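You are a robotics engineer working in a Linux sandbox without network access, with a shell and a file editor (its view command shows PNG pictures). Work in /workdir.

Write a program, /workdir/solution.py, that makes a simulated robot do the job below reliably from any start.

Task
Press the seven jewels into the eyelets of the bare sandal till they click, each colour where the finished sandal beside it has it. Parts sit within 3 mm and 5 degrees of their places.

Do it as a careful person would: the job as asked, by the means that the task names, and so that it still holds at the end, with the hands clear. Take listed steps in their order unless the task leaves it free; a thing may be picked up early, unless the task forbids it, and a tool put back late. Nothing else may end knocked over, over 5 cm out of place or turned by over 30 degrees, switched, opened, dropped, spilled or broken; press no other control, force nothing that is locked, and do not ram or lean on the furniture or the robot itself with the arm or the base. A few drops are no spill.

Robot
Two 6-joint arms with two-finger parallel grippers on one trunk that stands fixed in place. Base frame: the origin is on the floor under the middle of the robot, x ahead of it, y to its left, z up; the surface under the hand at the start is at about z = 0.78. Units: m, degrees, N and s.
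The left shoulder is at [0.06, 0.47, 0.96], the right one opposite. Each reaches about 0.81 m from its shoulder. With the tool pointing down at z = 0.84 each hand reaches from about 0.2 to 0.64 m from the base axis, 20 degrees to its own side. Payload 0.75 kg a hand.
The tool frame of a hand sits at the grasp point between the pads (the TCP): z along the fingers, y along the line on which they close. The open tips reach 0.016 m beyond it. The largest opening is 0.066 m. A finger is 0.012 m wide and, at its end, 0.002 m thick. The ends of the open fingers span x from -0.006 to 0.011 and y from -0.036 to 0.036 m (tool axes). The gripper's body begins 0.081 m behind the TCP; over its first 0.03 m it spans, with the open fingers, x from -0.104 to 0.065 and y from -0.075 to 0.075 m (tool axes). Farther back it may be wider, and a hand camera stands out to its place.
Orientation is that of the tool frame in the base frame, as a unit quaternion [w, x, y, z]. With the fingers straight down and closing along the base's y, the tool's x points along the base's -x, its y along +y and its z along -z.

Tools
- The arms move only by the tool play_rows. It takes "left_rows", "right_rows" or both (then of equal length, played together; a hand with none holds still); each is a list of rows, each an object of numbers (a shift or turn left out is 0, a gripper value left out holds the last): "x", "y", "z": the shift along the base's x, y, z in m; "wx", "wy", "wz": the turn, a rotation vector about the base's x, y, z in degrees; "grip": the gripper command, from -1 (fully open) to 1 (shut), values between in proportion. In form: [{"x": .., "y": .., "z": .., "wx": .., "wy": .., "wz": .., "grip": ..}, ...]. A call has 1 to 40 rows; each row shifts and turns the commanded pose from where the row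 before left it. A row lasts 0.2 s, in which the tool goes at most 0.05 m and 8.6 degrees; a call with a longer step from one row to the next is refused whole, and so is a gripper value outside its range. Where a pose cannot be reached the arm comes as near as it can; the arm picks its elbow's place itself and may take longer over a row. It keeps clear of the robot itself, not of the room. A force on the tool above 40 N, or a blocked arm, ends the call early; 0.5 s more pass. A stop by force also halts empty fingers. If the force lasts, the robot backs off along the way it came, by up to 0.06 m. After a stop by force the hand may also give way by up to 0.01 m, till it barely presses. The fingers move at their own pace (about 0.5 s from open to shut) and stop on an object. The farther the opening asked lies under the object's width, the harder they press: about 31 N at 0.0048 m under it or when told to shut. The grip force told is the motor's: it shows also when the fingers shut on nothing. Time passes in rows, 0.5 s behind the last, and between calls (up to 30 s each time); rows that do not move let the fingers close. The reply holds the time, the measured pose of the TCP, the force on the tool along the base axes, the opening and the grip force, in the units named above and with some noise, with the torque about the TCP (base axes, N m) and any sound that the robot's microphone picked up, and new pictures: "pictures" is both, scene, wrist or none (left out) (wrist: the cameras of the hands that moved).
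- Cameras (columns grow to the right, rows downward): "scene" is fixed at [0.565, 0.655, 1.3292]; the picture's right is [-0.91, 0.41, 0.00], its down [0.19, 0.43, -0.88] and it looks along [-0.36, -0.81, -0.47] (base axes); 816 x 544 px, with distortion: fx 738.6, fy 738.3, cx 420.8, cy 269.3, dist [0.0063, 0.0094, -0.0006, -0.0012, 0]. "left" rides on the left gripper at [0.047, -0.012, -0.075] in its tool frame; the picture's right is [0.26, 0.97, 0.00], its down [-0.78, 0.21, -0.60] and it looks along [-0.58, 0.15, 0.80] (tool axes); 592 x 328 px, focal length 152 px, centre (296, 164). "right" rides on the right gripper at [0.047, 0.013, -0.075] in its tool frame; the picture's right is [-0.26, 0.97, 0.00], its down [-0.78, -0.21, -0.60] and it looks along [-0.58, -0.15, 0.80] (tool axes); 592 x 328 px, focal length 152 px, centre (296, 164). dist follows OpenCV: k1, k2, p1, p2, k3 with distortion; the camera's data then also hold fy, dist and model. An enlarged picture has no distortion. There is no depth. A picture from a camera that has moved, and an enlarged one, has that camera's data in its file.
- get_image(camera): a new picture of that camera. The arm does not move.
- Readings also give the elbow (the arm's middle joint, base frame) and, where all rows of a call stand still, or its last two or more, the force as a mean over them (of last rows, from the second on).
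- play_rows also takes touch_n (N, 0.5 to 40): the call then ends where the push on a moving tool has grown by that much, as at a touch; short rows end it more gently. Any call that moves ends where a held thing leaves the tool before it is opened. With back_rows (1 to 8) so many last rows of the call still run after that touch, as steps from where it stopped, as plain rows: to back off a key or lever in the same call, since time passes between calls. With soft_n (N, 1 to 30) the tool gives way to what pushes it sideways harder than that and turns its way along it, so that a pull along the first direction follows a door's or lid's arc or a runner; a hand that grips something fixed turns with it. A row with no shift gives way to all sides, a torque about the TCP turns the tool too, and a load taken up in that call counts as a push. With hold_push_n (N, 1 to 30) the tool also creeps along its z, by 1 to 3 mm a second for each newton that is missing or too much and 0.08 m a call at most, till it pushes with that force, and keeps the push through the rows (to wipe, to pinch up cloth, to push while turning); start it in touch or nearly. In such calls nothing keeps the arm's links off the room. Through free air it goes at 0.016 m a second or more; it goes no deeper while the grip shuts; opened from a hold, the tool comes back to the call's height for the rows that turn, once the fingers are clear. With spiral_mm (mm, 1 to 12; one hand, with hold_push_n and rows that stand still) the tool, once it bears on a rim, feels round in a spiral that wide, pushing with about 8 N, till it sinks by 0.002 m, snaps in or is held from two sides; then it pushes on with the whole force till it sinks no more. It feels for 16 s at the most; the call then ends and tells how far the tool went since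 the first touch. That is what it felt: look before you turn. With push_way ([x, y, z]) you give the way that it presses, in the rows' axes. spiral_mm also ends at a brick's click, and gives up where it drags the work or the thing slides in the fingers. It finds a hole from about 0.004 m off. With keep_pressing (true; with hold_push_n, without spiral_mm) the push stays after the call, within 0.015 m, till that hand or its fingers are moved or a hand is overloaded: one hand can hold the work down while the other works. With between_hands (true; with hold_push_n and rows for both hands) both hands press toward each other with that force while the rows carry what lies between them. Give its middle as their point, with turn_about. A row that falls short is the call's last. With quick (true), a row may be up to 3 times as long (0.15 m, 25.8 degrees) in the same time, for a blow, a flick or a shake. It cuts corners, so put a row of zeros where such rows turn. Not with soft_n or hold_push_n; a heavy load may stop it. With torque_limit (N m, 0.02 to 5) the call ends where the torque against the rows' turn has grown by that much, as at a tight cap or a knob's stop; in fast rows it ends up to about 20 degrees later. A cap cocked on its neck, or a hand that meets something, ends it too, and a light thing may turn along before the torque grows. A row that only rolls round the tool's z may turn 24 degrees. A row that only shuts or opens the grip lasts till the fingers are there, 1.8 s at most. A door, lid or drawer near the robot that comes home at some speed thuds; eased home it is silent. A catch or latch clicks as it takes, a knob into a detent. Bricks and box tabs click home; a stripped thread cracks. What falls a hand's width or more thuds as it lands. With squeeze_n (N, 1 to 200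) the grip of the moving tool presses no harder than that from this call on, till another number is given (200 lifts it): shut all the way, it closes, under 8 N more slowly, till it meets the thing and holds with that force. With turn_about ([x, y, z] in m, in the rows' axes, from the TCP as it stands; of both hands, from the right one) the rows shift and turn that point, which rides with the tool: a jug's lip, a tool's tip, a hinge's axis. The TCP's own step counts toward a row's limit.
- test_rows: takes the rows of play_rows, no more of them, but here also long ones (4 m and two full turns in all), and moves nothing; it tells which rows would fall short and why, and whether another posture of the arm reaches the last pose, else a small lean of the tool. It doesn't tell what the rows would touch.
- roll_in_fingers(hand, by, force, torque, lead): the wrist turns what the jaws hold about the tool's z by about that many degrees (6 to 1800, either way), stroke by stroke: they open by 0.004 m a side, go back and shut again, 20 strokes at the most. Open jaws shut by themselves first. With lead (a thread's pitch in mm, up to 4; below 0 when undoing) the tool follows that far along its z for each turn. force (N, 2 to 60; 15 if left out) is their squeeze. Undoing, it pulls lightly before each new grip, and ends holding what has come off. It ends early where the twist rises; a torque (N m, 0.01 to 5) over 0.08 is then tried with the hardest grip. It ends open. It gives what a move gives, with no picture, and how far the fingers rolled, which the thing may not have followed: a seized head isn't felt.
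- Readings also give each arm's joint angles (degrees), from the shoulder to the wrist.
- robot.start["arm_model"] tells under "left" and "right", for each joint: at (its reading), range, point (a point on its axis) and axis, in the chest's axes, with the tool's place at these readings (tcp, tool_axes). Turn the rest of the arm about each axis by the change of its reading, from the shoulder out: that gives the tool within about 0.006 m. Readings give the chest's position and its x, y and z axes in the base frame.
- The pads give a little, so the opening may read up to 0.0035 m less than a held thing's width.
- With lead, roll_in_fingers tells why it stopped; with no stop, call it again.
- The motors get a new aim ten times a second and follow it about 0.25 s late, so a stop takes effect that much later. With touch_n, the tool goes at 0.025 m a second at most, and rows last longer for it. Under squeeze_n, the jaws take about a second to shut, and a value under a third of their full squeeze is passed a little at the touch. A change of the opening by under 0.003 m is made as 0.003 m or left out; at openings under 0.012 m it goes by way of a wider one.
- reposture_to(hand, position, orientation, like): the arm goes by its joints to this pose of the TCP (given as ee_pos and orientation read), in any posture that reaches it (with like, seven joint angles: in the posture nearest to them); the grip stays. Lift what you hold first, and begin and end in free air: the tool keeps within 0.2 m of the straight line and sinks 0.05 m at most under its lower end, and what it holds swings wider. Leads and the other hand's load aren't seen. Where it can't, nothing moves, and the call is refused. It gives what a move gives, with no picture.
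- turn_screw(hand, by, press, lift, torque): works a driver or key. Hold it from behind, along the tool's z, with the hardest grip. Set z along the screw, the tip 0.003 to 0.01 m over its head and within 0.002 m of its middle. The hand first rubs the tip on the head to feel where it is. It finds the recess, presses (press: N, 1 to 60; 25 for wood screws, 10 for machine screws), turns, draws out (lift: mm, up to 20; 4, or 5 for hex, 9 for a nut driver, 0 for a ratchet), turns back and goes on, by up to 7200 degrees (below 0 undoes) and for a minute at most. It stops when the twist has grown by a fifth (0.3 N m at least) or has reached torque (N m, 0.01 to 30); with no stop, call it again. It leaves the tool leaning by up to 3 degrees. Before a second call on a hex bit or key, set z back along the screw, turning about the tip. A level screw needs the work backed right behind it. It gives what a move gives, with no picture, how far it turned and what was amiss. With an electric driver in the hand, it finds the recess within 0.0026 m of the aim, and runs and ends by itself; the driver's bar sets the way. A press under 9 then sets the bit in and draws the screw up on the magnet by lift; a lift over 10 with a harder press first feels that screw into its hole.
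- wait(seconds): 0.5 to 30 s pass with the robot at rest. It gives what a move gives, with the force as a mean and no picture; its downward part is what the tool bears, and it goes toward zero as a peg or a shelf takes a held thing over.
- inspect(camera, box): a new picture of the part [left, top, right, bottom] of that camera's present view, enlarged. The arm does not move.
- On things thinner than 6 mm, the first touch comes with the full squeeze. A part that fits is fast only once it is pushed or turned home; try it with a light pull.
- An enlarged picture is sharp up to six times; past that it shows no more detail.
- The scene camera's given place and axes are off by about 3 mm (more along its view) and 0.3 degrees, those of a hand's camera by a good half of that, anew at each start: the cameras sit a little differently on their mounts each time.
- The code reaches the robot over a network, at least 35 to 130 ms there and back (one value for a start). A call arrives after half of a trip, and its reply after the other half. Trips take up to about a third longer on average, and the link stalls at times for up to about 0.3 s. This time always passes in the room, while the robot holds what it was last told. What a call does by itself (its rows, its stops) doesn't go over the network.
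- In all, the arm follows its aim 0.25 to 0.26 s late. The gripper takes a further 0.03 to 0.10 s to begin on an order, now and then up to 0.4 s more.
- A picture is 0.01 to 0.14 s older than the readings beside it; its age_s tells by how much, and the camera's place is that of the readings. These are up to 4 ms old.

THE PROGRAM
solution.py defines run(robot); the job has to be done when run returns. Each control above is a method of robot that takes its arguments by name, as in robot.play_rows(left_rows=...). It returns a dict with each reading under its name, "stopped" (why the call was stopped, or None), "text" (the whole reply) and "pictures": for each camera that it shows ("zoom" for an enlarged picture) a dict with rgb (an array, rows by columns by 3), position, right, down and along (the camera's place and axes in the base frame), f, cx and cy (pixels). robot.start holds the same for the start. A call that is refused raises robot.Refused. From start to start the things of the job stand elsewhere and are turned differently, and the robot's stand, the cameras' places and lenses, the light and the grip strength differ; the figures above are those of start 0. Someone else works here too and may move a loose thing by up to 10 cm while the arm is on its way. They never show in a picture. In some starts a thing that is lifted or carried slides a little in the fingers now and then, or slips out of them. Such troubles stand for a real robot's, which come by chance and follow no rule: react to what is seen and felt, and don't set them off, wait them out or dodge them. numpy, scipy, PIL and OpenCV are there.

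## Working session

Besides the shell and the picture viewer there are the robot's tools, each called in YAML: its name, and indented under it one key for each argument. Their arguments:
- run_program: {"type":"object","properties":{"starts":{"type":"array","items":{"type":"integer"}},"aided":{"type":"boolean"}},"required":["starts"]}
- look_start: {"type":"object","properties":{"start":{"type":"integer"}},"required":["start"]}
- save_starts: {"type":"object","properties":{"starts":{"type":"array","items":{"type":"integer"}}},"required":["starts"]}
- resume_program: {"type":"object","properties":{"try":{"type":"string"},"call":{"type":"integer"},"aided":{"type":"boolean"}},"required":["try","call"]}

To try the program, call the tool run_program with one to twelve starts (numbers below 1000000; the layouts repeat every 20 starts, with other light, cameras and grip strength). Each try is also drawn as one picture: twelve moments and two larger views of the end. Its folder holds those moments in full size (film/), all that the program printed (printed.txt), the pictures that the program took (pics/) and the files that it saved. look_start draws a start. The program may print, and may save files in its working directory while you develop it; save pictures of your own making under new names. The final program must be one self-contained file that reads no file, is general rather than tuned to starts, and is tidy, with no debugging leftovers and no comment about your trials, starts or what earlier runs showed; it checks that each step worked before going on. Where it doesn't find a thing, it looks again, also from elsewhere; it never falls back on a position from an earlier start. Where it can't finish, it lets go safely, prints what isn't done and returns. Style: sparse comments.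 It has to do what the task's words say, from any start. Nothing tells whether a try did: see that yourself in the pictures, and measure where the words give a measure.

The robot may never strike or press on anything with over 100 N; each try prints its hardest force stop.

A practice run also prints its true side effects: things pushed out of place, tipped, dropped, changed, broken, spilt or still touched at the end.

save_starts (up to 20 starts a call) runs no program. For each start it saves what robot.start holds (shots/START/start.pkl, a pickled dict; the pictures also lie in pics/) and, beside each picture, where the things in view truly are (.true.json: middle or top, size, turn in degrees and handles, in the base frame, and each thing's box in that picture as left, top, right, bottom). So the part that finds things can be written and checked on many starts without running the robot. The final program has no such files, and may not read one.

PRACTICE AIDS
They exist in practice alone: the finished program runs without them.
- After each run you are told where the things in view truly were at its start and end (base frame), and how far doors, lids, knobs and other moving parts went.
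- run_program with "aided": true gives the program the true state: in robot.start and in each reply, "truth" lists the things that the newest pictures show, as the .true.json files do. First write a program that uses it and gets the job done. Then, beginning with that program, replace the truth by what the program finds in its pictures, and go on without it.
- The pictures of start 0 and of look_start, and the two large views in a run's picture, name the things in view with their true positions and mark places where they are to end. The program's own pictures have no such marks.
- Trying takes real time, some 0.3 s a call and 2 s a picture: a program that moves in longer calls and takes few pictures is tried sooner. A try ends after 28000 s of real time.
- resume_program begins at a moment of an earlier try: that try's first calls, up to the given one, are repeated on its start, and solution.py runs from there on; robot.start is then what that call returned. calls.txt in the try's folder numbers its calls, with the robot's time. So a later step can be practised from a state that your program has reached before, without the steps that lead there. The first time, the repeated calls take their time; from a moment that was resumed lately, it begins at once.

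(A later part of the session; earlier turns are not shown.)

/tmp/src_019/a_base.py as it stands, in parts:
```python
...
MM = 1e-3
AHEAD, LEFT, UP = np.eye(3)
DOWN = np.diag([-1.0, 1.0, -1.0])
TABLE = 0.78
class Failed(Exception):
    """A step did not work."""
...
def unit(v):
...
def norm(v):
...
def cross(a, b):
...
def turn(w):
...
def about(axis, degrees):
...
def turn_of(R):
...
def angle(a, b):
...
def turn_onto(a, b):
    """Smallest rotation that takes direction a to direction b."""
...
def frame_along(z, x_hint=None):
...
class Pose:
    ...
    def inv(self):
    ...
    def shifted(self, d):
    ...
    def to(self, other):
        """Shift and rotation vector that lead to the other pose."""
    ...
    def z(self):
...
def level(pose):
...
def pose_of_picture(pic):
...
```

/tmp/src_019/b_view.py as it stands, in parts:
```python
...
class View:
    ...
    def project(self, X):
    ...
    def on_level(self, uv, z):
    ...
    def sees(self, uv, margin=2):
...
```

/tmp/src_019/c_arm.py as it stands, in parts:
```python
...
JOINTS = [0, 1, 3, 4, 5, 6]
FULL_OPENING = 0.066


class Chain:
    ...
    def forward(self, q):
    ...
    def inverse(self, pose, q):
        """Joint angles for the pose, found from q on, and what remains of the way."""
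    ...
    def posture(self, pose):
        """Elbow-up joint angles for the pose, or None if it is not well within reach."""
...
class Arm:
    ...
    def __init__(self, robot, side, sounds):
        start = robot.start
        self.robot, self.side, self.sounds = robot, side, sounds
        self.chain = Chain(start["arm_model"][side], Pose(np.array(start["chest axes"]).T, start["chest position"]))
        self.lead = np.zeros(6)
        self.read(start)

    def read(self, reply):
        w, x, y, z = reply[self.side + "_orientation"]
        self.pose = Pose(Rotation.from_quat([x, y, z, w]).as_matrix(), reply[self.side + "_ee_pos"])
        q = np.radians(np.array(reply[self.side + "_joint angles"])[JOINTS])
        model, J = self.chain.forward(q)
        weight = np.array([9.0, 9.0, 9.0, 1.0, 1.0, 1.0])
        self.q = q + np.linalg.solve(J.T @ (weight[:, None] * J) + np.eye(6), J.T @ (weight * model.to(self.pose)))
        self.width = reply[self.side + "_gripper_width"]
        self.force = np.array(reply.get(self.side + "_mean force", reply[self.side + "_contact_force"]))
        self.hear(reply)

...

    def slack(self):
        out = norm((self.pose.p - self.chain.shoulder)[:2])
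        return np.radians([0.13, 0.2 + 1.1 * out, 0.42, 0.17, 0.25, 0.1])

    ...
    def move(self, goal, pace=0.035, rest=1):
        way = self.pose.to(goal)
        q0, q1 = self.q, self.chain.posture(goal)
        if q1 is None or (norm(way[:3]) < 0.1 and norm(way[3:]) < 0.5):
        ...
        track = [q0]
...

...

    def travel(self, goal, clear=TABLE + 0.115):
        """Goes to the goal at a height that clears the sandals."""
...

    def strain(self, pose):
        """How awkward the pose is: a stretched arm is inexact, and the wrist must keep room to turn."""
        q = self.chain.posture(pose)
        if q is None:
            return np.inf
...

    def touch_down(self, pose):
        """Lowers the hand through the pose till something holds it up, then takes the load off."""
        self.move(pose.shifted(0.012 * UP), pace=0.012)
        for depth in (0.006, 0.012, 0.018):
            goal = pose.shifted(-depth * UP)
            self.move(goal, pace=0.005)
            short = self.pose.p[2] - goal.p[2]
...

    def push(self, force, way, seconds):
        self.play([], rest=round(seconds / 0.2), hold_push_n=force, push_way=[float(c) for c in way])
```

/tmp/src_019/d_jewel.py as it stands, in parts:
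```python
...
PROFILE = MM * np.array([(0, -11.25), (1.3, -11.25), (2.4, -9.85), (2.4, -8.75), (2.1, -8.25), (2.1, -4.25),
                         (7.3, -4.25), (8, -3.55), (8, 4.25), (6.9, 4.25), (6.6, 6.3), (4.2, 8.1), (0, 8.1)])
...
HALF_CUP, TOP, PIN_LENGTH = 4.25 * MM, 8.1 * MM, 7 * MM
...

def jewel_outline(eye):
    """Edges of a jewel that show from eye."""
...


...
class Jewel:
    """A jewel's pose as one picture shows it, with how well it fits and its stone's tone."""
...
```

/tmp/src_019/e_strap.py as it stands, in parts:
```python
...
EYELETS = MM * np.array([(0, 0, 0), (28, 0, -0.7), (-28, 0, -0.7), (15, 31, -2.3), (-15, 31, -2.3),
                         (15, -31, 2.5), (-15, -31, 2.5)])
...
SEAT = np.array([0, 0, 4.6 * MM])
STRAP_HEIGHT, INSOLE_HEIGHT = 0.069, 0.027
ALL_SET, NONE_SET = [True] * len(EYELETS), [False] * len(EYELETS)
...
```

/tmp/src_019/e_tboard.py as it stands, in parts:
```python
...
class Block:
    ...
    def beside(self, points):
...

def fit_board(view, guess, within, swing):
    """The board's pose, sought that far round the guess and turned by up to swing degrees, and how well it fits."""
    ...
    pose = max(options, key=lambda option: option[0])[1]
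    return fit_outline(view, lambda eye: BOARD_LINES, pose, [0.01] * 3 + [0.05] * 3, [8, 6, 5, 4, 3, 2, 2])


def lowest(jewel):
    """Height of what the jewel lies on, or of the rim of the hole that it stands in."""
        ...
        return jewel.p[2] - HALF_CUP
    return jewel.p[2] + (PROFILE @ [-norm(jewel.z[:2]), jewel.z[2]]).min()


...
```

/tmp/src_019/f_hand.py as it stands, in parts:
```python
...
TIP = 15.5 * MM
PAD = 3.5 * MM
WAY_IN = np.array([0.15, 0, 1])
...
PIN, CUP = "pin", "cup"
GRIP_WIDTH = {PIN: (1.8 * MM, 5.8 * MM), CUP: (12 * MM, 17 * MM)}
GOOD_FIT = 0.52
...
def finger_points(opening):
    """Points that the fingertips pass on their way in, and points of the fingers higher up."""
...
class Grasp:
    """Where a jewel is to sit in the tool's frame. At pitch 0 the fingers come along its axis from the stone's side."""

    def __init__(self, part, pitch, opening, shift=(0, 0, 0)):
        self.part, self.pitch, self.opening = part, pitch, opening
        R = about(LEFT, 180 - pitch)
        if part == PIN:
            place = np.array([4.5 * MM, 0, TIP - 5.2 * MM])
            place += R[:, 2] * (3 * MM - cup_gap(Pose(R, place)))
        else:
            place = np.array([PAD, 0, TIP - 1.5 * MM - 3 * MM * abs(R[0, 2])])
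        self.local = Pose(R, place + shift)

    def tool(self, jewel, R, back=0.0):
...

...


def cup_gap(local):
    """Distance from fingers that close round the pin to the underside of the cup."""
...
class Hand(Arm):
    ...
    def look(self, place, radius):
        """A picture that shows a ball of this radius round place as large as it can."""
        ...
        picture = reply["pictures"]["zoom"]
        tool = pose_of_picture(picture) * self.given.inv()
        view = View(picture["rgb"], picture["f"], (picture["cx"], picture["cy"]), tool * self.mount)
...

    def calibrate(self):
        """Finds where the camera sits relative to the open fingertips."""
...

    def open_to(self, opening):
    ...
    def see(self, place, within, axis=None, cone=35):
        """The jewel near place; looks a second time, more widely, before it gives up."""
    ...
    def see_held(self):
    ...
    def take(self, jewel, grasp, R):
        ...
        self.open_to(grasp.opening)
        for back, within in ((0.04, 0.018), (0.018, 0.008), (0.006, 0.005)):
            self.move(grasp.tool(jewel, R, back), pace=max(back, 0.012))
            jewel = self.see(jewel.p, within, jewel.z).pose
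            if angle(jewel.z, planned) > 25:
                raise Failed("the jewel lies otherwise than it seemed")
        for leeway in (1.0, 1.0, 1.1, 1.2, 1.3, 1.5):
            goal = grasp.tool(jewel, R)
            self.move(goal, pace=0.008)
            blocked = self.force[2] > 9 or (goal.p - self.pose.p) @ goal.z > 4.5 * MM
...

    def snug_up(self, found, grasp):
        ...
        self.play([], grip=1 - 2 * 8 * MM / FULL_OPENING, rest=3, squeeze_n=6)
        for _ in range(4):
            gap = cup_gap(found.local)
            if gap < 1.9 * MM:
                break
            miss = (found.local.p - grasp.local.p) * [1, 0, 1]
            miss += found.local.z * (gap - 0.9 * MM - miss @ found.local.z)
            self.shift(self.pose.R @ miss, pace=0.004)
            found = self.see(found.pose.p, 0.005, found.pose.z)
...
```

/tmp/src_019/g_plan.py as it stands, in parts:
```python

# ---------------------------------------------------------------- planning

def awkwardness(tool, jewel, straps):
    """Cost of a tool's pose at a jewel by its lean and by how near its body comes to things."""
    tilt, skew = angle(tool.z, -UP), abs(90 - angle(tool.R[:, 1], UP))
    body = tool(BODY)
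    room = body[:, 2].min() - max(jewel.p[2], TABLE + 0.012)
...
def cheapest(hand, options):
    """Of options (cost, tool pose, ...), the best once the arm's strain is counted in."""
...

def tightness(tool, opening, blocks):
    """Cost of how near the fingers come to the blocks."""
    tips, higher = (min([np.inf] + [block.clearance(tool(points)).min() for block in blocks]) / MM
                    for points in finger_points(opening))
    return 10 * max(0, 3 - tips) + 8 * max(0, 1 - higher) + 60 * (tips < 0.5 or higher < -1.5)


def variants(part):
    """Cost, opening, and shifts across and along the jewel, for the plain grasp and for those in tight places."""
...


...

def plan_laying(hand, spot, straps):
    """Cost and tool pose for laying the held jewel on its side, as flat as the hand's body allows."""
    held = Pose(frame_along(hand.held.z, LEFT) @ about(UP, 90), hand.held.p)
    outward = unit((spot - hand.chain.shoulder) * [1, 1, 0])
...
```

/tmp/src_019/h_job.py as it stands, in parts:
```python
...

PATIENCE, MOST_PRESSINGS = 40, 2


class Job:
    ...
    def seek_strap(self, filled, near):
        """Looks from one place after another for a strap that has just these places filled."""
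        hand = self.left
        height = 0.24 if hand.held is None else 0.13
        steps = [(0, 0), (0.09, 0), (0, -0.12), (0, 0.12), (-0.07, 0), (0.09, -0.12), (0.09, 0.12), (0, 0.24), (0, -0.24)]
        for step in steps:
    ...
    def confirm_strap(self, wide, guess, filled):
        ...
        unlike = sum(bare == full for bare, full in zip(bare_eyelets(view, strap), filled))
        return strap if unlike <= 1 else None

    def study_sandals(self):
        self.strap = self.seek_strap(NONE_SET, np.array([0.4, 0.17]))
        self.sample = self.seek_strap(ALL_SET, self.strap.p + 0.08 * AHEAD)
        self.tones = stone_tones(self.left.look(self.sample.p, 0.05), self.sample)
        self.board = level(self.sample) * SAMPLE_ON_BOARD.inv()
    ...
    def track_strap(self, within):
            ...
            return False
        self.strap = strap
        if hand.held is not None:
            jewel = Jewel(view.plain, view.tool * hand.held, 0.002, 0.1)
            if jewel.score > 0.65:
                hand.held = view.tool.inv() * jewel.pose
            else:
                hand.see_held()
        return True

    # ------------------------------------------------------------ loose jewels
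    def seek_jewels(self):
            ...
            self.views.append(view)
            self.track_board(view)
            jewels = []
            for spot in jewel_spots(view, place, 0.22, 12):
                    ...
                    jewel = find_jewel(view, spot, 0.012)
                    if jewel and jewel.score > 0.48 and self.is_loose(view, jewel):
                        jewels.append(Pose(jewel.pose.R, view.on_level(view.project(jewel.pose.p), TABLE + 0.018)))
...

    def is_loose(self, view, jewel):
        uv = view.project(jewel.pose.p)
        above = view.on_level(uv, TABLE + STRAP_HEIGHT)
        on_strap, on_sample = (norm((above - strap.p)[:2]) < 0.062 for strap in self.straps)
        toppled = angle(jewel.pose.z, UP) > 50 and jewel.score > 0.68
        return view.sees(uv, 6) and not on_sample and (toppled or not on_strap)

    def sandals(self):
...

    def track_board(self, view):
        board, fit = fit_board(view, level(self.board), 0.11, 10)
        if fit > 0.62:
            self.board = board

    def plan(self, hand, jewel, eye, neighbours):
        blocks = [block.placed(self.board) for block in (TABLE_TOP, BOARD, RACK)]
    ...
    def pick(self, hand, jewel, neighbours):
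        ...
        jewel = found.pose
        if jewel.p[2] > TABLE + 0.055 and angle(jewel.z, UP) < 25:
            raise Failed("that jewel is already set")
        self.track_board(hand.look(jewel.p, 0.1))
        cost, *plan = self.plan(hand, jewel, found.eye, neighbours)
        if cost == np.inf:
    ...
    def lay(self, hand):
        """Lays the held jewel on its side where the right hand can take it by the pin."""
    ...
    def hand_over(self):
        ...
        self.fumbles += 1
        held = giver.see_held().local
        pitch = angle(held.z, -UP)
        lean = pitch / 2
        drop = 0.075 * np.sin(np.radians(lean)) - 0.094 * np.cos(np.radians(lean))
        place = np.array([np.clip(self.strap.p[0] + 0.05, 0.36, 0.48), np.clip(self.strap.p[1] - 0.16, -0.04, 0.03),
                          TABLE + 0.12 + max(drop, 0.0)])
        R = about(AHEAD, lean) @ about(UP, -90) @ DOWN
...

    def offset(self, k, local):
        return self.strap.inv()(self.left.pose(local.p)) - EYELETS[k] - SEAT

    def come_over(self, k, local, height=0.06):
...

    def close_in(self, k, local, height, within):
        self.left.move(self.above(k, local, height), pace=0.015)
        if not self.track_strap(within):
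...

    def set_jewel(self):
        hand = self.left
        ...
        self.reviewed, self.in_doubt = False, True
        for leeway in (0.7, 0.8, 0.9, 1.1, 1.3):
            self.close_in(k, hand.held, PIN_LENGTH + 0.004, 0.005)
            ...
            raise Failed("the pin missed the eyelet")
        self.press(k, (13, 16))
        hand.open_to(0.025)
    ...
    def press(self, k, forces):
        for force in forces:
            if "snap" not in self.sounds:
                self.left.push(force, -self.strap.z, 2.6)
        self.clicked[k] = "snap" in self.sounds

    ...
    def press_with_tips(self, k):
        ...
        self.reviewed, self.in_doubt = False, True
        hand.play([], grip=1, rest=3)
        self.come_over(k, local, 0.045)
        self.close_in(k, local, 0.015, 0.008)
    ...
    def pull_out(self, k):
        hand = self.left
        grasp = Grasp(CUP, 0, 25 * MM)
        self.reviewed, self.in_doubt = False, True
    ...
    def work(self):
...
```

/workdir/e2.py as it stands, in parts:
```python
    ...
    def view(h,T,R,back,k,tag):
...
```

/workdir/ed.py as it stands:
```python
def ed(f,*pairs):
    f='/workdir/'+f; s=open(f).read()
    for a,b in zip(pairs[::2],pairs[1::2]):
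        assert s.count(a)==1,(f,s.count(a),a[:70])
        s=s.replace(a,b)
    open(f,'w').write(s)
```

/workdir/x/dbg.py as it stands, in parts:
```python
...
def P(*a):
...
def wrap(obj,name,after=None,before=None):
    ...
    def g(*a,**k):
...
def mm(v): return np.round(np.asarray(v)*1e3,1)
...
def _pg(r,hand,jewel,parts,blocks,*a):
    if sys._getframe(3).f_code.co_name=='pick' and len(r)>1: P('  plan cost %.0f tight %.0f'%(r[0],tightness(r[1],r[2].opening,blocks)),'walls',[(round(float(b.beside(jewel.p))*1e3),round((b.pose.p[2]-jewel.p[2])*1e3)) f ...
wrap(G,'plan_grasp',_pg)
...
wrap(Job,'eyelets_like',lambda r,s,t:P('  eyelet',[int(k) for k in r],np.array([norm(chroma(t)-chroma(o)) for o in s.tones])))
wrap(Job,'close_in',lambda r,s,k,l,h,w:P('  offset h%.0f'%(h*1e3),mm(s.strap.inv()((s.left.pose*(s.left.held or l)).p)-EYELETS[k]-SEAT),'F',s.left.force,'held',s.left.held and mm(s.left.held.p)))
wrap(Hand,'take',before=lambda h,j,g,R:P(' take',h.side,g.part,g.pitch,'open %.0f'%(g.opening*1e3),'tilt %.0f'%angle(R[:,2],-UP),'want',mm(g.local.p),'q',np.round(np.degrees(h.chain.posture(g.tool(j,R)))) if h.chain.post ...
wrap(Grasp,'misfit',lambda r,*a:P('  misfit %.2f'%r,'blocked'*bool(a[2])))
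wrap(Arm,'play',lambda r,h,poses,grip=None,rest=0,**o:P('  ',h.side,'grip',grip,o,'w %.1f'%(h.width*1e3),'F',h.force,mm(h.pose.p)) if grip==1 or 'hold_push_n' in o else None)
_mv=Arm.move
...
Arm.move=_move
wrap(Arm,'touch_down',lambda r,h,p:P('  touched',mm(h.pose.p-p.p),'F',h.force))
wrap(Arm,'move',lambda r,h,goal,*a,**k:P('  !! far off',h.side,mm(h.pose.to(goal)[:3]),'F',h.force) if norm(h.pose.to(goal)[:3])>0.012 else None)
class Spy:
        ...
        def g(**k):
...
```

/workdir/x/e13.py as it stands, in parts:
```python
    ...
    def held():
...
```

```bash
cd /workdir && python3 - <<'E'
from ed import ed
ed('src/c_arm.py',
'''FULL_OPENING = 0.066
''','''STIFFNESS = np.array([45.0, 148.0, 130.0, 20.0, 20.0, 20.0])
FULL_OPENING = 0.066
''',
'''        self.lead = np.zeros(6)
        self.read(start)
''','''        self.lead, self.lean = np.zeros(6), np.zeros(3)
        self.read(start)
''',
'''        self.pose = Pose(Rotation.from_quat([x, y, z, w]).as_matrix(), reply[self.side + "_ee_pos"])
''','''        told = Pose(Rotation.from_quat([x, y, z, w]).as_matrix(), reply[self.side + "_ee_pos"])
        self.pose = self.plumbed(told)
''',
'model.to(self.pose)))','model.to(told)))',
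'''    def slack(self):''','''    def plane(self, pose):
        return frame_along(UP, pose.p - self.chain.shoulder)

    def plumbed(self, pose, sign=1):
        """The pose with the hand's lean against its readings put in, or taken out."""
        return Pose(turn(sign * self.plane(pose) @ self.lean) @ pose.R, pose.p)

    def slack(self):''',
'[0.13, 0.2 + 1.1 * out, 0.42, 0.17, 0.25, 0.1]','[0.14, 0.2 + 1.1 * out, 0.4, 0.16, 0.2, 0.1]',
'''        way = self.pose.to(goal)
        q0''','''        way, goal = self.pose.to(goal), self.plumbed(goal, -1)
        q0''',
'clear=TABLE + 0.115','clear=TABLE + 0.125',
'q = self.chain.posture(pose)\n        if q is None','q = self.chain.posture(self.plumbed(pose, -1))\n        if q is None',
'self.move(pose.shifted(0.012 * UP), pace=0.012)','self.move(pose.shifted(0.012 * UP), pace=0.008)',
'self.move(goal, pace=0.005)','self.move(goal, pace=0.003)',
'''    def push(self, force, way, seconds):
        self.play([], rest=round(seconds / 0.2), hold_push_n=force, push_way=[float(c) for c in way])''',
'''    def press(self, forces):
        """Presses straight down till it snaps, then lets up. Each soft joint is led by just what it will yield."""
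        start, aim = self.plumbed(self.pose, -1), self.q + self.lead
        for force in forces:
            sunk = start.p[2] - self.pose.p[2]
            if "snap" in self.sounds or sunk > 0.009:
                break
            q = self.chain.inverse(start.shifted(-sunk * UP), self.q)[0]
            before, aim = aim, q + self.lead - force * self.chain.forward(q)[1][2] / STIFFNESS
            if self.play([self.chain.forward(q)[0] for q in np.linspace(before, aim, 4)], rest=3):
                return
        self.play([self.chain.forward(q)[0] for q in np.linspace(aim, self.q, 4)])
        self.lead = np.zeros(6)''')
ed('src/d_jewel.py','''def jewel_outline(eye):''','''def extent(cosine):
    """How far a jewel reaches in a direction that makes this cosine with its axis."""
    return (PROFILE @ [np.sqrt(max(0.0, 1 - cosine ** 2)), cosine]).max()


def jewel_outline(eye):''')
ed('src/e_tboard.py',
'    return jewel.p[2] + (PROFILE @ [-norm(jewel.z[:2]), jewel.z[2]]).min()','    return jewel.p[2] - extent(-jewel.z[2])',
'def fit_board(view, guess, within, swing):','def fit_board(view, guess, within, swing, lean):',
'[0.01] * 3 + [0.05] * 3','[0.01] * 3 + [lean] * 3')
ed('src/f_hand.py',
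'CUP: (12 * MM, 17 * MM)}','CUP: (11 * MM, 20 * MM)}',
'''    """Where a jewel is to sit in the tool's frame. At pitch 0 the fingers come along its axis from the stone's side."""

    def __init__(self, part, pitch, opening, shift=(0, 0, 0)):
        self.part, self.pitch, self.opening = part, pitch, opening
        R = about(LEFT, 180 - pitch)
        if part == PIN:
            place = np.array([4.5 * MM, 0, TIP - 5.2 * MM])
            place += R[:, 2] * (3 * MM - cup_gap(Pose(R, place)))
        else:
            place = np.array([PAD, 0, TIP - 1.5 * MM - 3 * MM * abs(R[0, 2])])
        self.local = Pose(R, place + shift)
''','''    """Where a jewel with this axis is to sit in the tool's frame, and the opening that leaves it so much play."""

    def __init__(self, part, axis, play, shift=(0, 0, 0)):
        R = frame_along(axis)
        if part == PIN:
            width, place = 5 * MM, np.array([4.5 * MM, 0, TIP - 5.2 * MM])
            place += axis * (3 * MM - cup_gap(Pose(R, place)))
        else:
            width = extent(axis[1]) + extent(-axis[1])
            place = np.array([PAD, width / 2 - extent(axis[1]), TIP - 1.5 * MM - 3 * MM * norm(axis[:2])])
        self.part, self.local, self.opening = part, Pose(R, place + shift), round(width + play, 4)
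''',
'tool = pose_of_picture(picture) * self.given.inv()','tool = self.plumbed(pose_of_picture(picture) * self.given.inv())',
'''    def calibrate(self):''','''    def plumb(self, view, thing):
        """Learns the hand's lean from a thing that stands level, and sets the view and the thing right."""
        R = turn_onto(thing.z, UP)
        self.lean += turn_of(R) @ self.plane(self.pose)
        fix = Pose(R, self.pose.p - R @ self.pose.p)
        self.pose, view.tool, view.pose = fix * self.pose, fix * view.tool, fix * view.pose
        return fix * thing

    def calibrate(self):''',
'''        for back, within in ((0.04, 0.018), (0.018, 0.008), (0.006, 0.005)):
            self.move(grasp.tool(jewel, R, back), pace=max(back, 0.012))
            jewel = self.see(jewel.p, within, jewel.z).pose
            if angle(jewel.z, planned) > 25:
                raise Failed("the jewel lies otherwise than it seemed")
''','''        for back, within, pace in ((0.04, 0.018, 0.025), (0.02, 0.008, 0.008), (0.007, 0.005, 0.004)):
            for _ in range(3 if tight and back == 0.02 else 1):
                self.move(grasp.tool(jewel, R, back), pace)
                found = self.see(jewel.p, within, jewel.z)
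                jewel = found.pose
                if angle(jewel.z, planned) > 25:
                    raise Failed("the jewel lies otherwise than it seemed")
                if norm((found.local.p - grasp.local.p - back * WAY_IN)[:2]) < 1.3 * MM:
                    break
'''.replace('3 if tight and back == 0.02 else 1','3 if back == 0.02 else 1'),
'self.move(goal, pace=0.008)','self.move(goal, pace=0.003)')
ed('src/g_plan.py',
'''# ---------------------------------------------------------------- planning
''','''# ---------------------------------------------------------------- planning

# Between two hands at a wider angle than this, the grippers' bodies come too near the work.
WIDEST_PITCH = 126

''',
'''def tightness(tool, opening, blocks):
    """Cost of how near the fingers come to the blocks."""''','''def tightness(tool, opening, blocks, room):
    """Cost of the fingers coming nearer to the blocks than room, in mm."""''',
'10 * max(0, 3 - tips) + 8 * max(0, 1 - higher)','10 * max(0, room - tips) + 8 * max(0, room - 2 - higher)')
s=open('src/g_plan.py').read()
a,b=s.index('def variants'),s.index('def plan_laying')
s=s[:a]+'''def ways_to_grasp(jewel):
    """Part, cost and tool orientation. At pitch 0 the fingers come along the jewel's axis from the stone's side.

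    Only a grasp from the side at the pin lets the other hand take the cup; the others serve to lay the jewel anew."""
    frame = frame_along(jewel.z, UP)
    for spin in range(0, 360, 10):
        for pitch in range(88, 181, 7):
            cost = max(0.8 * (pitch - 102), 1.2 * (102 - pitch)) if pitch < WIDEST_PITCH else 30 + 0.3 * pitch
            yield PIN, cost, frame @ about(UP, spin) @ about(LEFT, pitch - 180)
        for pitch in range(-138, 139, 6):
            cost = 70 + 3 * max(0, abs(abs(pitch) - 90) - 42) + 5 * (pitch < 0)
            yield CUP, cost, frame @ about(UP, spin) @ about(LEFT, pitch - 180)
        for tilt in (-15, 0, 15):
            R = about(UP, spin) @ about(LEFT, tilt) @ DOWN
            skew = np.arcsin(min(abs(jewel.z @ R[:, 1]), 1))
            if skew > 0.25:
                yield CUP, 90 + 20 * np.sin(2 * skew), R


def variants(part):
    """Cost, play and shift in mm, for the plain grasp and for those in tight places."""
    if part == PIN:
        return [(0, 10, 0 * LEFT), (4, 6, 0 * LEFT), (8, 6, 1.5 * LEFT), (8, 6, -1.5 * LEFT)]
    return [(0, 8, 0 * AHEAD)] + [(5 + 2 * abs(x), 5.5, x * AHEAD) for x in (0, 3, -3)]


def plan_grasp(hand, jewel, parts, blocks, straps, tried):
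    """Cost, tool pose and grasp; after each miss the fingers get more room and come another way."""
    options = []
    blocks = [block for block in blocks if block.beside(jewel.p) < 0.06]
    for part, cost, R in ways_to_grasp(jewel):
        if part not in parts or R[2, 2] > -0.68 or abs(R[2, 1]) > 0.54:
            continue
        cost += sum(25 * (part == used) * (1 + (angle(R[:, 0], x) < 40)) for used, x in tried)
        for extra, play, shift in variants(part):
            plain = Grasp(part, jewel.z @ R, play * MM, shift * MM)
            tips = plain.tool(jewel, R)(finger_points(plain.opening)[0])
            lift = max(0.0, lowest(jewel) + 0.8 * MM - tips[:, 2].min())
            grasp = Grasp(part, jewel.z @ R, play * MM, shift * MM - lift * R[2])
            tool = grasp.tool(jewel, R)
            tight = tightness(tool, grasp.opening, blocks, 3.5 + 1.5 * min(len(tried), 3))
            if lift < 3.5 * MM:
                options.append((cost + extra + tight + 4 * lift / MM + awkwardness(tool, jewel, straps), tool, grasp))
            if tight == 0:
                break
    return cheapest(hand, options)


'''+s[b:]
s=s.replace("held = Pose(frame_along(hand.held.z, LEFT) @ about(UP, 90), hand.held.p)","across = LEFT if abs(hand.held.z[1]) < 0.25 else cross(hand.held.z, UP)\n    held = Pose(frame_along(hand.held.z, across) @ about(UP, 90), hand.held.p)")
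open('src/g_plan.py','w').write(s)
ed('src/h_job.py',
'''        return strap if unlike <= 1 else None''','''        return self.left.plumb(view, strap) if unlike <= 1 else None''',
'''        self.strap = self.seek_strap(NONE_SET, np.array([0.4, 0.17]))
        self.sample = self.seek_strap(ALL_SET, self.strap.p + 0.08 * AHEAD)
''','''        self.strap = self.seek_strap(NONE_SET, np.array([0.4, 0.17]))
        self.sample = self.seek_strap(ALL_SET, self.strap.p + 0.08 * AHEAD)
''',
'''            self.track_board(view)
            jewels = []''','''            board, fit = fit_board(view, level(self.board), 0.11, 10, 0.05)
            if fit > 0.62:
                self.board = hand.plumb(view, board) if fit > 0.85 else board
            jewels = []''',
'if jewel and jewel.score > 0.48 and self.is_loose(view, jewel):','if jewel and jewel.score > 0.48 and view.sees(view.project(jewel.pose.p), 6) and self.is_loose(jewel):',
'''    def is_loose(self, view, jewel):
        uv = view.project(jewel.pose.p)
        above = view.on_level(uv, TABLE + STRAP_HEIGHT)
        on_strap, on_sample = (norm((above - strap.p)[:2]) < 0.062 for strap in self.straps)
        toppled = angle(jewel.pose.z, UP) > 50 and jewel.score > 0.68
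        return view.sees(uv, 6) and not on_sample and (toppled or not on_strap)
''','''    def is_loose(self, jewel):
        """Tells loose jewels from set ones and from eyelets, which look like jewels seen end-on."""
        sight = jewel.pose.p - jewel.eye
        above = jewel.eye + sight * (TABLE + STRAP_HEIGHT - jewel.eye[2]) / sight[2]
        on_strap, on_sample = (norm((above - strap.p)[:2]) < 0.062 for strap in self.straps)
        toppled = max(abs(jewel.pose.z[2]), abs(jewel.pose.z @ unit(sight))) < 0.7 and jewel.score > 0.68
        return not on_sample and (toppled or not on_strap)
''',
'''    def track_board(self, view):
        board, fit = fit_board(view, level(self.board), 0.11, 10)
        if fit > 0.62:
            self.board = board

''','',
'''        if jewel.p[2] > TABLE + 0.055 and angle(jewel.z, UP) < 25:
            raise Failed("that jewel is already set")
        self.track_board(hand.look(jewel.p, 0.1))
''','''        if not self.is_loose(found):
            raise Failed("that is no loose jewel")
        board, fit = fit_board(hand.look(jewel.p, 0.1), level(self.board), 0.015, 2, 0.01)
        if fit > 0.62:
            self.board = board
''',
'''        pitch = angle(held.z, -UP)
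        lean = pitch / 2
''','''        lean = angle(held.z, -UP) / 2
        if not 35 < lean < WIDEST_PITCH / 2:
            return self.lay(giver)
''',
'TABLE + 0.12 + max(drop, 0.0)])','TABLE + 0.13 + max(drop, 0.0)])',
'''        giver.see_held()
        jewel, R = giver.pose * giver.held, about(AHEAD, -lean) @ DOWN
        grasp = Grasp(CUP, 0, 28 * MM)
''','''        jewel, R = giver.see_held().pose, about(AHEAD, -lean) @ DOWN
        if angle(jewel.z, -R[:, 2]) > 12:
            raise Failed("the jewel has turned in the fingers")
        grasp = Grasp(CUP, -UP, 12 * MM)
''',
'''        self.left.move(self.above(k, local, height), pace=0.015)''','''        self.left.move(self.above(k, local, height), pace=0.015 if height > 0.012 else 0.005)''',
'for leeway in (0.7, 0.8, 0.9, 1.1, 1.3):','for leeway in np.arange(0.6, 1.5, 0.1):',
'self.press(k, (13, 16))','self.press(k, (5, 9, 12, 15))',
'''        for force in forces:
            if "snap" not in self.sounds:
                self.left.push(force, -self.strap.z, 2.6)
''','''        self.left.press(forces)
''',
'''        hand = self.left
        local = Pose(DOWN, (PAD, 0, TIP + TOP))
''','''        """Presses with the fingertips astride the stone's top, where they cannot slip off."""
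        hand = self.left
        local = Pose(DOWN, (PAD + MM, 0, TIP + TOP - 0.6 * MM))
''',
'hand.play([], grip=1, rest=3)','hand.open_to(0.01)',
'''        for _ in range(4):
            self.close_in(k, local, 0.005, 0.005)
            if norm(self.offset(k, local)[:2]) < 1.2 * MM:
                break
        hand.move(self.above(k, local, 0.001))
        self.press(k, (13, 18, 24)[:1 + self.pressings[k]])
''','''        self.line_up(k, local, 0.006)
        self.press(k, range(5, 10 + 8 * self.pressings[k], 4))
''',
'''        for leeway in np.arange(0.6, 1.5, 0.1):
            self.close_in(k, hand.held, PIN_LENGTH + 0.004, 0.005)
            if norm(self.offset(k, hand.held)[:2]) < leeway * MM:
                break
        self.close_in(k, hand.held, 0.0, 0.008)
        if self.offset(k, hand.held)[2] > 4.5 * MM or norm(self.offset(k, hand.held)[:2]) > 2.5 * MM:
            raise Failed("the pin missed the eyelet")
''','''        self.line_up(k, hand.held, PIN_LENGTH + 0.004)
''',
'''    def set_jewel(self):''','''    def line_up(self, k, local, height):
        """Hovers that high till it is right over the seat, then comes down on it."""
        for leeway in np.arange(0.6, 1.5, 0.1):
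            self.close_in(k, self.left.held or local, height, 0.005)
            if norm(self.offset(k, self.left.held or local)[:2]) < leeway * MM:
                break
        self.close_in(k, self.left.held or local, 0.0, 0.008)
        offset = self.offset(k, self.left.held or local)
        if offset[2] > 4.8 * MM or norm(offset[:2]) > 2.5 * MM:
            raise Failed("the hand came down beside the eyelet")

    def set_jewel(self):''',
'grasp = Grasp(CUP, 0, 25 * MM)','grasp = Grasp(CUP, -UP, 9 * MM)',
'''        self.strap = strap
        if hand.held is not None:
            jewel = Jewel(view.plain, view.tool * hand.held, 0.002, 0.1)
            if jewel.score > 0.65:
                hand.held = view.tool.inv() * jewel.pose
            else:
                hand.see_held()
        return True''','''        if hand.held is not None:
            jewel = Jewel(view.plain, view.tool * hand.held, 0.002, 0.1)
            if jewel.score > 0.65:
                hand.held = view.tool.inv() * jewel.pose
            else:
                hand.see_held()
        self.strap = hand.plumb(view, strap) if within > 0.01 and fit > 0.7 else strap
        return True''')
ed('x/dbg.py',"g.part,g.pitch,","g.part,int(round(np.degrees(np.arctan2(g.local.z[0],-g.local.z[2])))),'skew %.0f'%np.degrees(np.arcsin(g.local.z[1])),",
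"tightness(r[1],r[2].opening,blocks))","tightness(r[1],r[2].opening,blocks,3.5))",
"wrap(Arm,'touch_down'","wrap(Hand,'plumb',lambda r,h,*a:P('  lean',h.side,np.degrees(h.lean)))\nwrap(Arm,'touch_down'",
"if grip==1 or 'hold_push_n' in o else None)","if grip==1 or sys._getframe(2).f_code.co_name=='press' else None)")
E
python3 build.py x/dbg.py; cat p2.py
```

```text
exec(open('dev.py').read())
class Rb: pass
for s in range(20):
    r=Rb(); r.start=pickle.load(open(f'shots/{s}/start.pkl','rb')); L,R=Hand(r,'left',[]),Hand(r,'right',[])
    B,J,T=truth(s); board=Pose(p=B)
    straps=[Pose(np.eye(3),B+[-.062,.122,.058]),Pose(np.eye(3),B+[.062,.122,.058])]
    blocks=[b.placed(board) for b in(TABLE_TOP,BOARD,RACK)]+[b.placed(p) for p in straps for b in SANDAL]
    out=[]; t0=time.time()
    for t in J:
        j=Pose(about(UP,t['yaw'])@about(LEFT,t['tilt']),t['centre'])
        j=j.shifted(j.z*1.575e-3)
        bl=blocks_round(j,j.p+[-.03,0,.2],blocks)
        b=plan_grasp(R,j,(PIN,CUP),bl,straps,[])
        out.append('%d:'%t['tilt']+('none%s'%(t['centre'],) if len(b)==1 else '%s%d/%.0f t%.0f c%.0f'%(b[2].part[0],b[2].pitch,b[2].opening*1e3,angle(b[1].z,-UP),b[0])))
        if len(b)>1:
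            ti=tightness(b[1],b[2].opening,bl)
            if ti>0: out[-1]+=' T%.0f'%ti
        if len(b)>1 and b[2].part==CUP:
            R.held=b[2].local; l=plan_laying(R,B+[-.02,-.32,0],straps); out[-1]+='>%.0f'%angle((l[1]*R.held).z,UP)
    print(s,'|'.join(out),'%.1fs'%(time.time()-t0))
```

```bash
cd /workdir && python3 - <<'E'
from ed import ed
s=open('src/h_job.py').read()
s=s.replace('self.close_in(k, self.left.held or local, ','self.close_in(k, ').replace('self.offset(k, self.left.held or local)','self.offset(k)').replace('self.close_in(k, hand.held, ','self.close_in(k, ').replace('self.close_in(k, local, ','self.close_in(k, ')
s=s.replace('self.line_up(k, hand.held, ','self.line_up(k, ').replace('self.line_up(k, local, ','self.line_up(k, ').replace('def line_up(self, k, local, height)','def line_up(self, k, height)')
open('src/h_job.py','w').write(s)
ed('src/h_job.py','''    def offset(self, k, local):
        return self.strap.inv()(self.left.pose(local.p)) - EYELETS[k] - SEAT''','''    def offset(self, k):
        return self.strap.inv()(self.left.pose((self.left.held or ASTRIDE).p)) - EYELETS[k] - SEAT''',
'''    def close_in(self, k, local, height, within):
        self.left.move(self.above(k, local, height), ''','''    def close_in(self, k, height, within):
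        self.left.move(self.above(k, self.left.held or ASTRIDE, height), ''',
'''        local = Pose(DOWN, (PAD + MM, 0, TIP + TOP - 0.6 * MM))
''','','self.come_over(k, local, 0.045)','self.come_over(k, ASTRIDE, 0.045)',
'''PATIENCE, MOST_PRESSINGS = 40, 2
''','''PATIENCE, MOST_PRESSINGS = 40, 2
ASTRIDE = Pose(DOWN, (PAD + MM, 0, TIP + TOP - 0.6 * MM))
''')
ed('x/dbg.py',"lambda r,s,k,l,h,w:P('  offset h%.0f'%(h*1e3),mm(s.strap.inv()((s.left.pose*(s.left.held or l)).p)-EYELETS[k]-SEAT)","lambda r,s,k,h,w:P('  offset h%.0f'%(h*1e3),mm(s.offset(k))")
ed('p2.py',"'%s%d/%.0f t%.0f c%.0f'%(b[2].part[0],b[2].pitch,","'%s%d%s/%.0f t%.0f c%.0f'%(b[2].part[0],round(np.degrees(np.arctan2(b[2].local.z[0],-b[2].local.z[2]))),'~%.0f'%np.degrees(np.arcsin(b[2].local.z[1])) if abs(b[2].local.z[1])>.1 else '',",
"b[2].opening,bl)","b[2].opening,bl,3.5)","b[2].part==CUP:","(b[2].part==CUP or angle(b[2].local.z,-UP)>126):")
E
python3 build.py x/dbg.py; python3 p2.py | sed -E 's/9[01]:p102\/15 t[0-9]+ c[0-9]+\|?//g'
```

```text
0 90:p102/11 t12 c50 T33|90:c90/22 t0 c81>90|90:p109/11 t21 c53|50:c-54/24 t4 c78>80|0:c-42/24 t42 c150>75 2.9s
1 0:c-42/24 t42 c150>75|90:p88/15 t2 c28|0:c-42/24 t42 c150>75|0:c-42/24 t42 c150>75|90:p88/11 t2 c36|0:c-42/24 t42 c150>75 1.9s
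2 0:c-42/24 t42 c150>75|90:p95/15 t5 c12|90:p95/15 t30 c78|90:p116/11 t39 c107 2.5s
3 90:c84/22 t6 c97 T11>90|0:c-42/24 t42 c150>75|90:p88/15 t2 c18|0:c-42/24 t42 c150>75 2.2s
4 180:p179/15 t1 c84>140|90:p102/11 t12 c18|90:p109/15 t21 c36|0:c-42/24 t42 c150>75| 2.2s
5 0:c-42/24 t42 c150>75|90:p102/11 t12 c16 T2|90:c84/22 t6 c100 T14>90|90:p88/15 t10 c35|0:c-42/24 t42 c150>75 2.5s
6 0:c-42/24 t42 c150>75|90:p102/11 t12 c14|180:p179/15 t1 c84>140|180:p179/15 t1 c84>140|90:p88/15 t10 c35 2.1s
7 90:c90/24 t0 c74>90|90:c90/24 t0 c70>90|90:p95/11 t21 c58 T1|90:p109/15 t19 c21 2.7s
8 90:p102/11 t12 c16 T3|144:p109/15 t35 c34|90:p95/15 t5 c12|90:p102/11 t16 c48 T16 2.7s
9 90:c90/24 t0 c70>90|0:c-42/24 t42 c150>75|0:c-42/24 t42 c150>75 2.0s
10 122:c114/24 t8 c78 T1>90|0:c-42/24 t42 c150>75|144:p109/15 t38 c56 T3|90:c90/24 t0 c70>90|90:c96/24 t6 c77>90 3.2s
11 180:p179/15 t1 c84>140|90:c90/24 t20 c113>90|0:c-42/24 t42 c150>75|90:c105~-62/28 t15 c166 T1>90 3.3s
12 90:p102/11 t16 c43 T11|90:p102/11 t12 c59 T36|0:c-42/24 t42 c150>75 2.3s
13 90:p102/11 t12 c29 T11|90:c90/24 t0 c70>90|90:p95/15 t5 c12|180:p179/15 t1 c84>140|0:c-42/24 t42 c150>75 2.6s
14 0:c-42/24 t42 c150>75|0:c-42/24 t42 c150>75|90:c90/24 t0 c70>90|0:c-42/24 t42 c150>75|0:c-42/24 t42 c150>75 2.1s
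15 0:c-42/24 t42 c150>75|90:p102/11 t12 c18|90:c90/24 t0 c70>90|180:p179/15 t1 c84>140 2.7s
16 180:p179/15 t1 c84>140|0:c-42/24 t42 c150>75|0:c-42/24 t42 c150>75 2.0s
17 90:p102/11 t12 c28 T10|90:p102/11 t12 c16 T3|90:c90/22 t0 c75 T0>90|90:c90/22 t0 c82 T1>90|90:p88/15 t2 c28|90:c108/24 t18 c93>90 3.7s
18  T2|90:c-90~34/26 t0 c109>90|90:p109/15 t35 c96| T0|0:c-42/24 t42 c150>75 2.6s
19 0:c-42/24 t42 c150>75|0:c-42/24 t42 c150>75|90:p102/11 t12 c35 T17|0:c-42/24 t42 c150>75 2.5s
```

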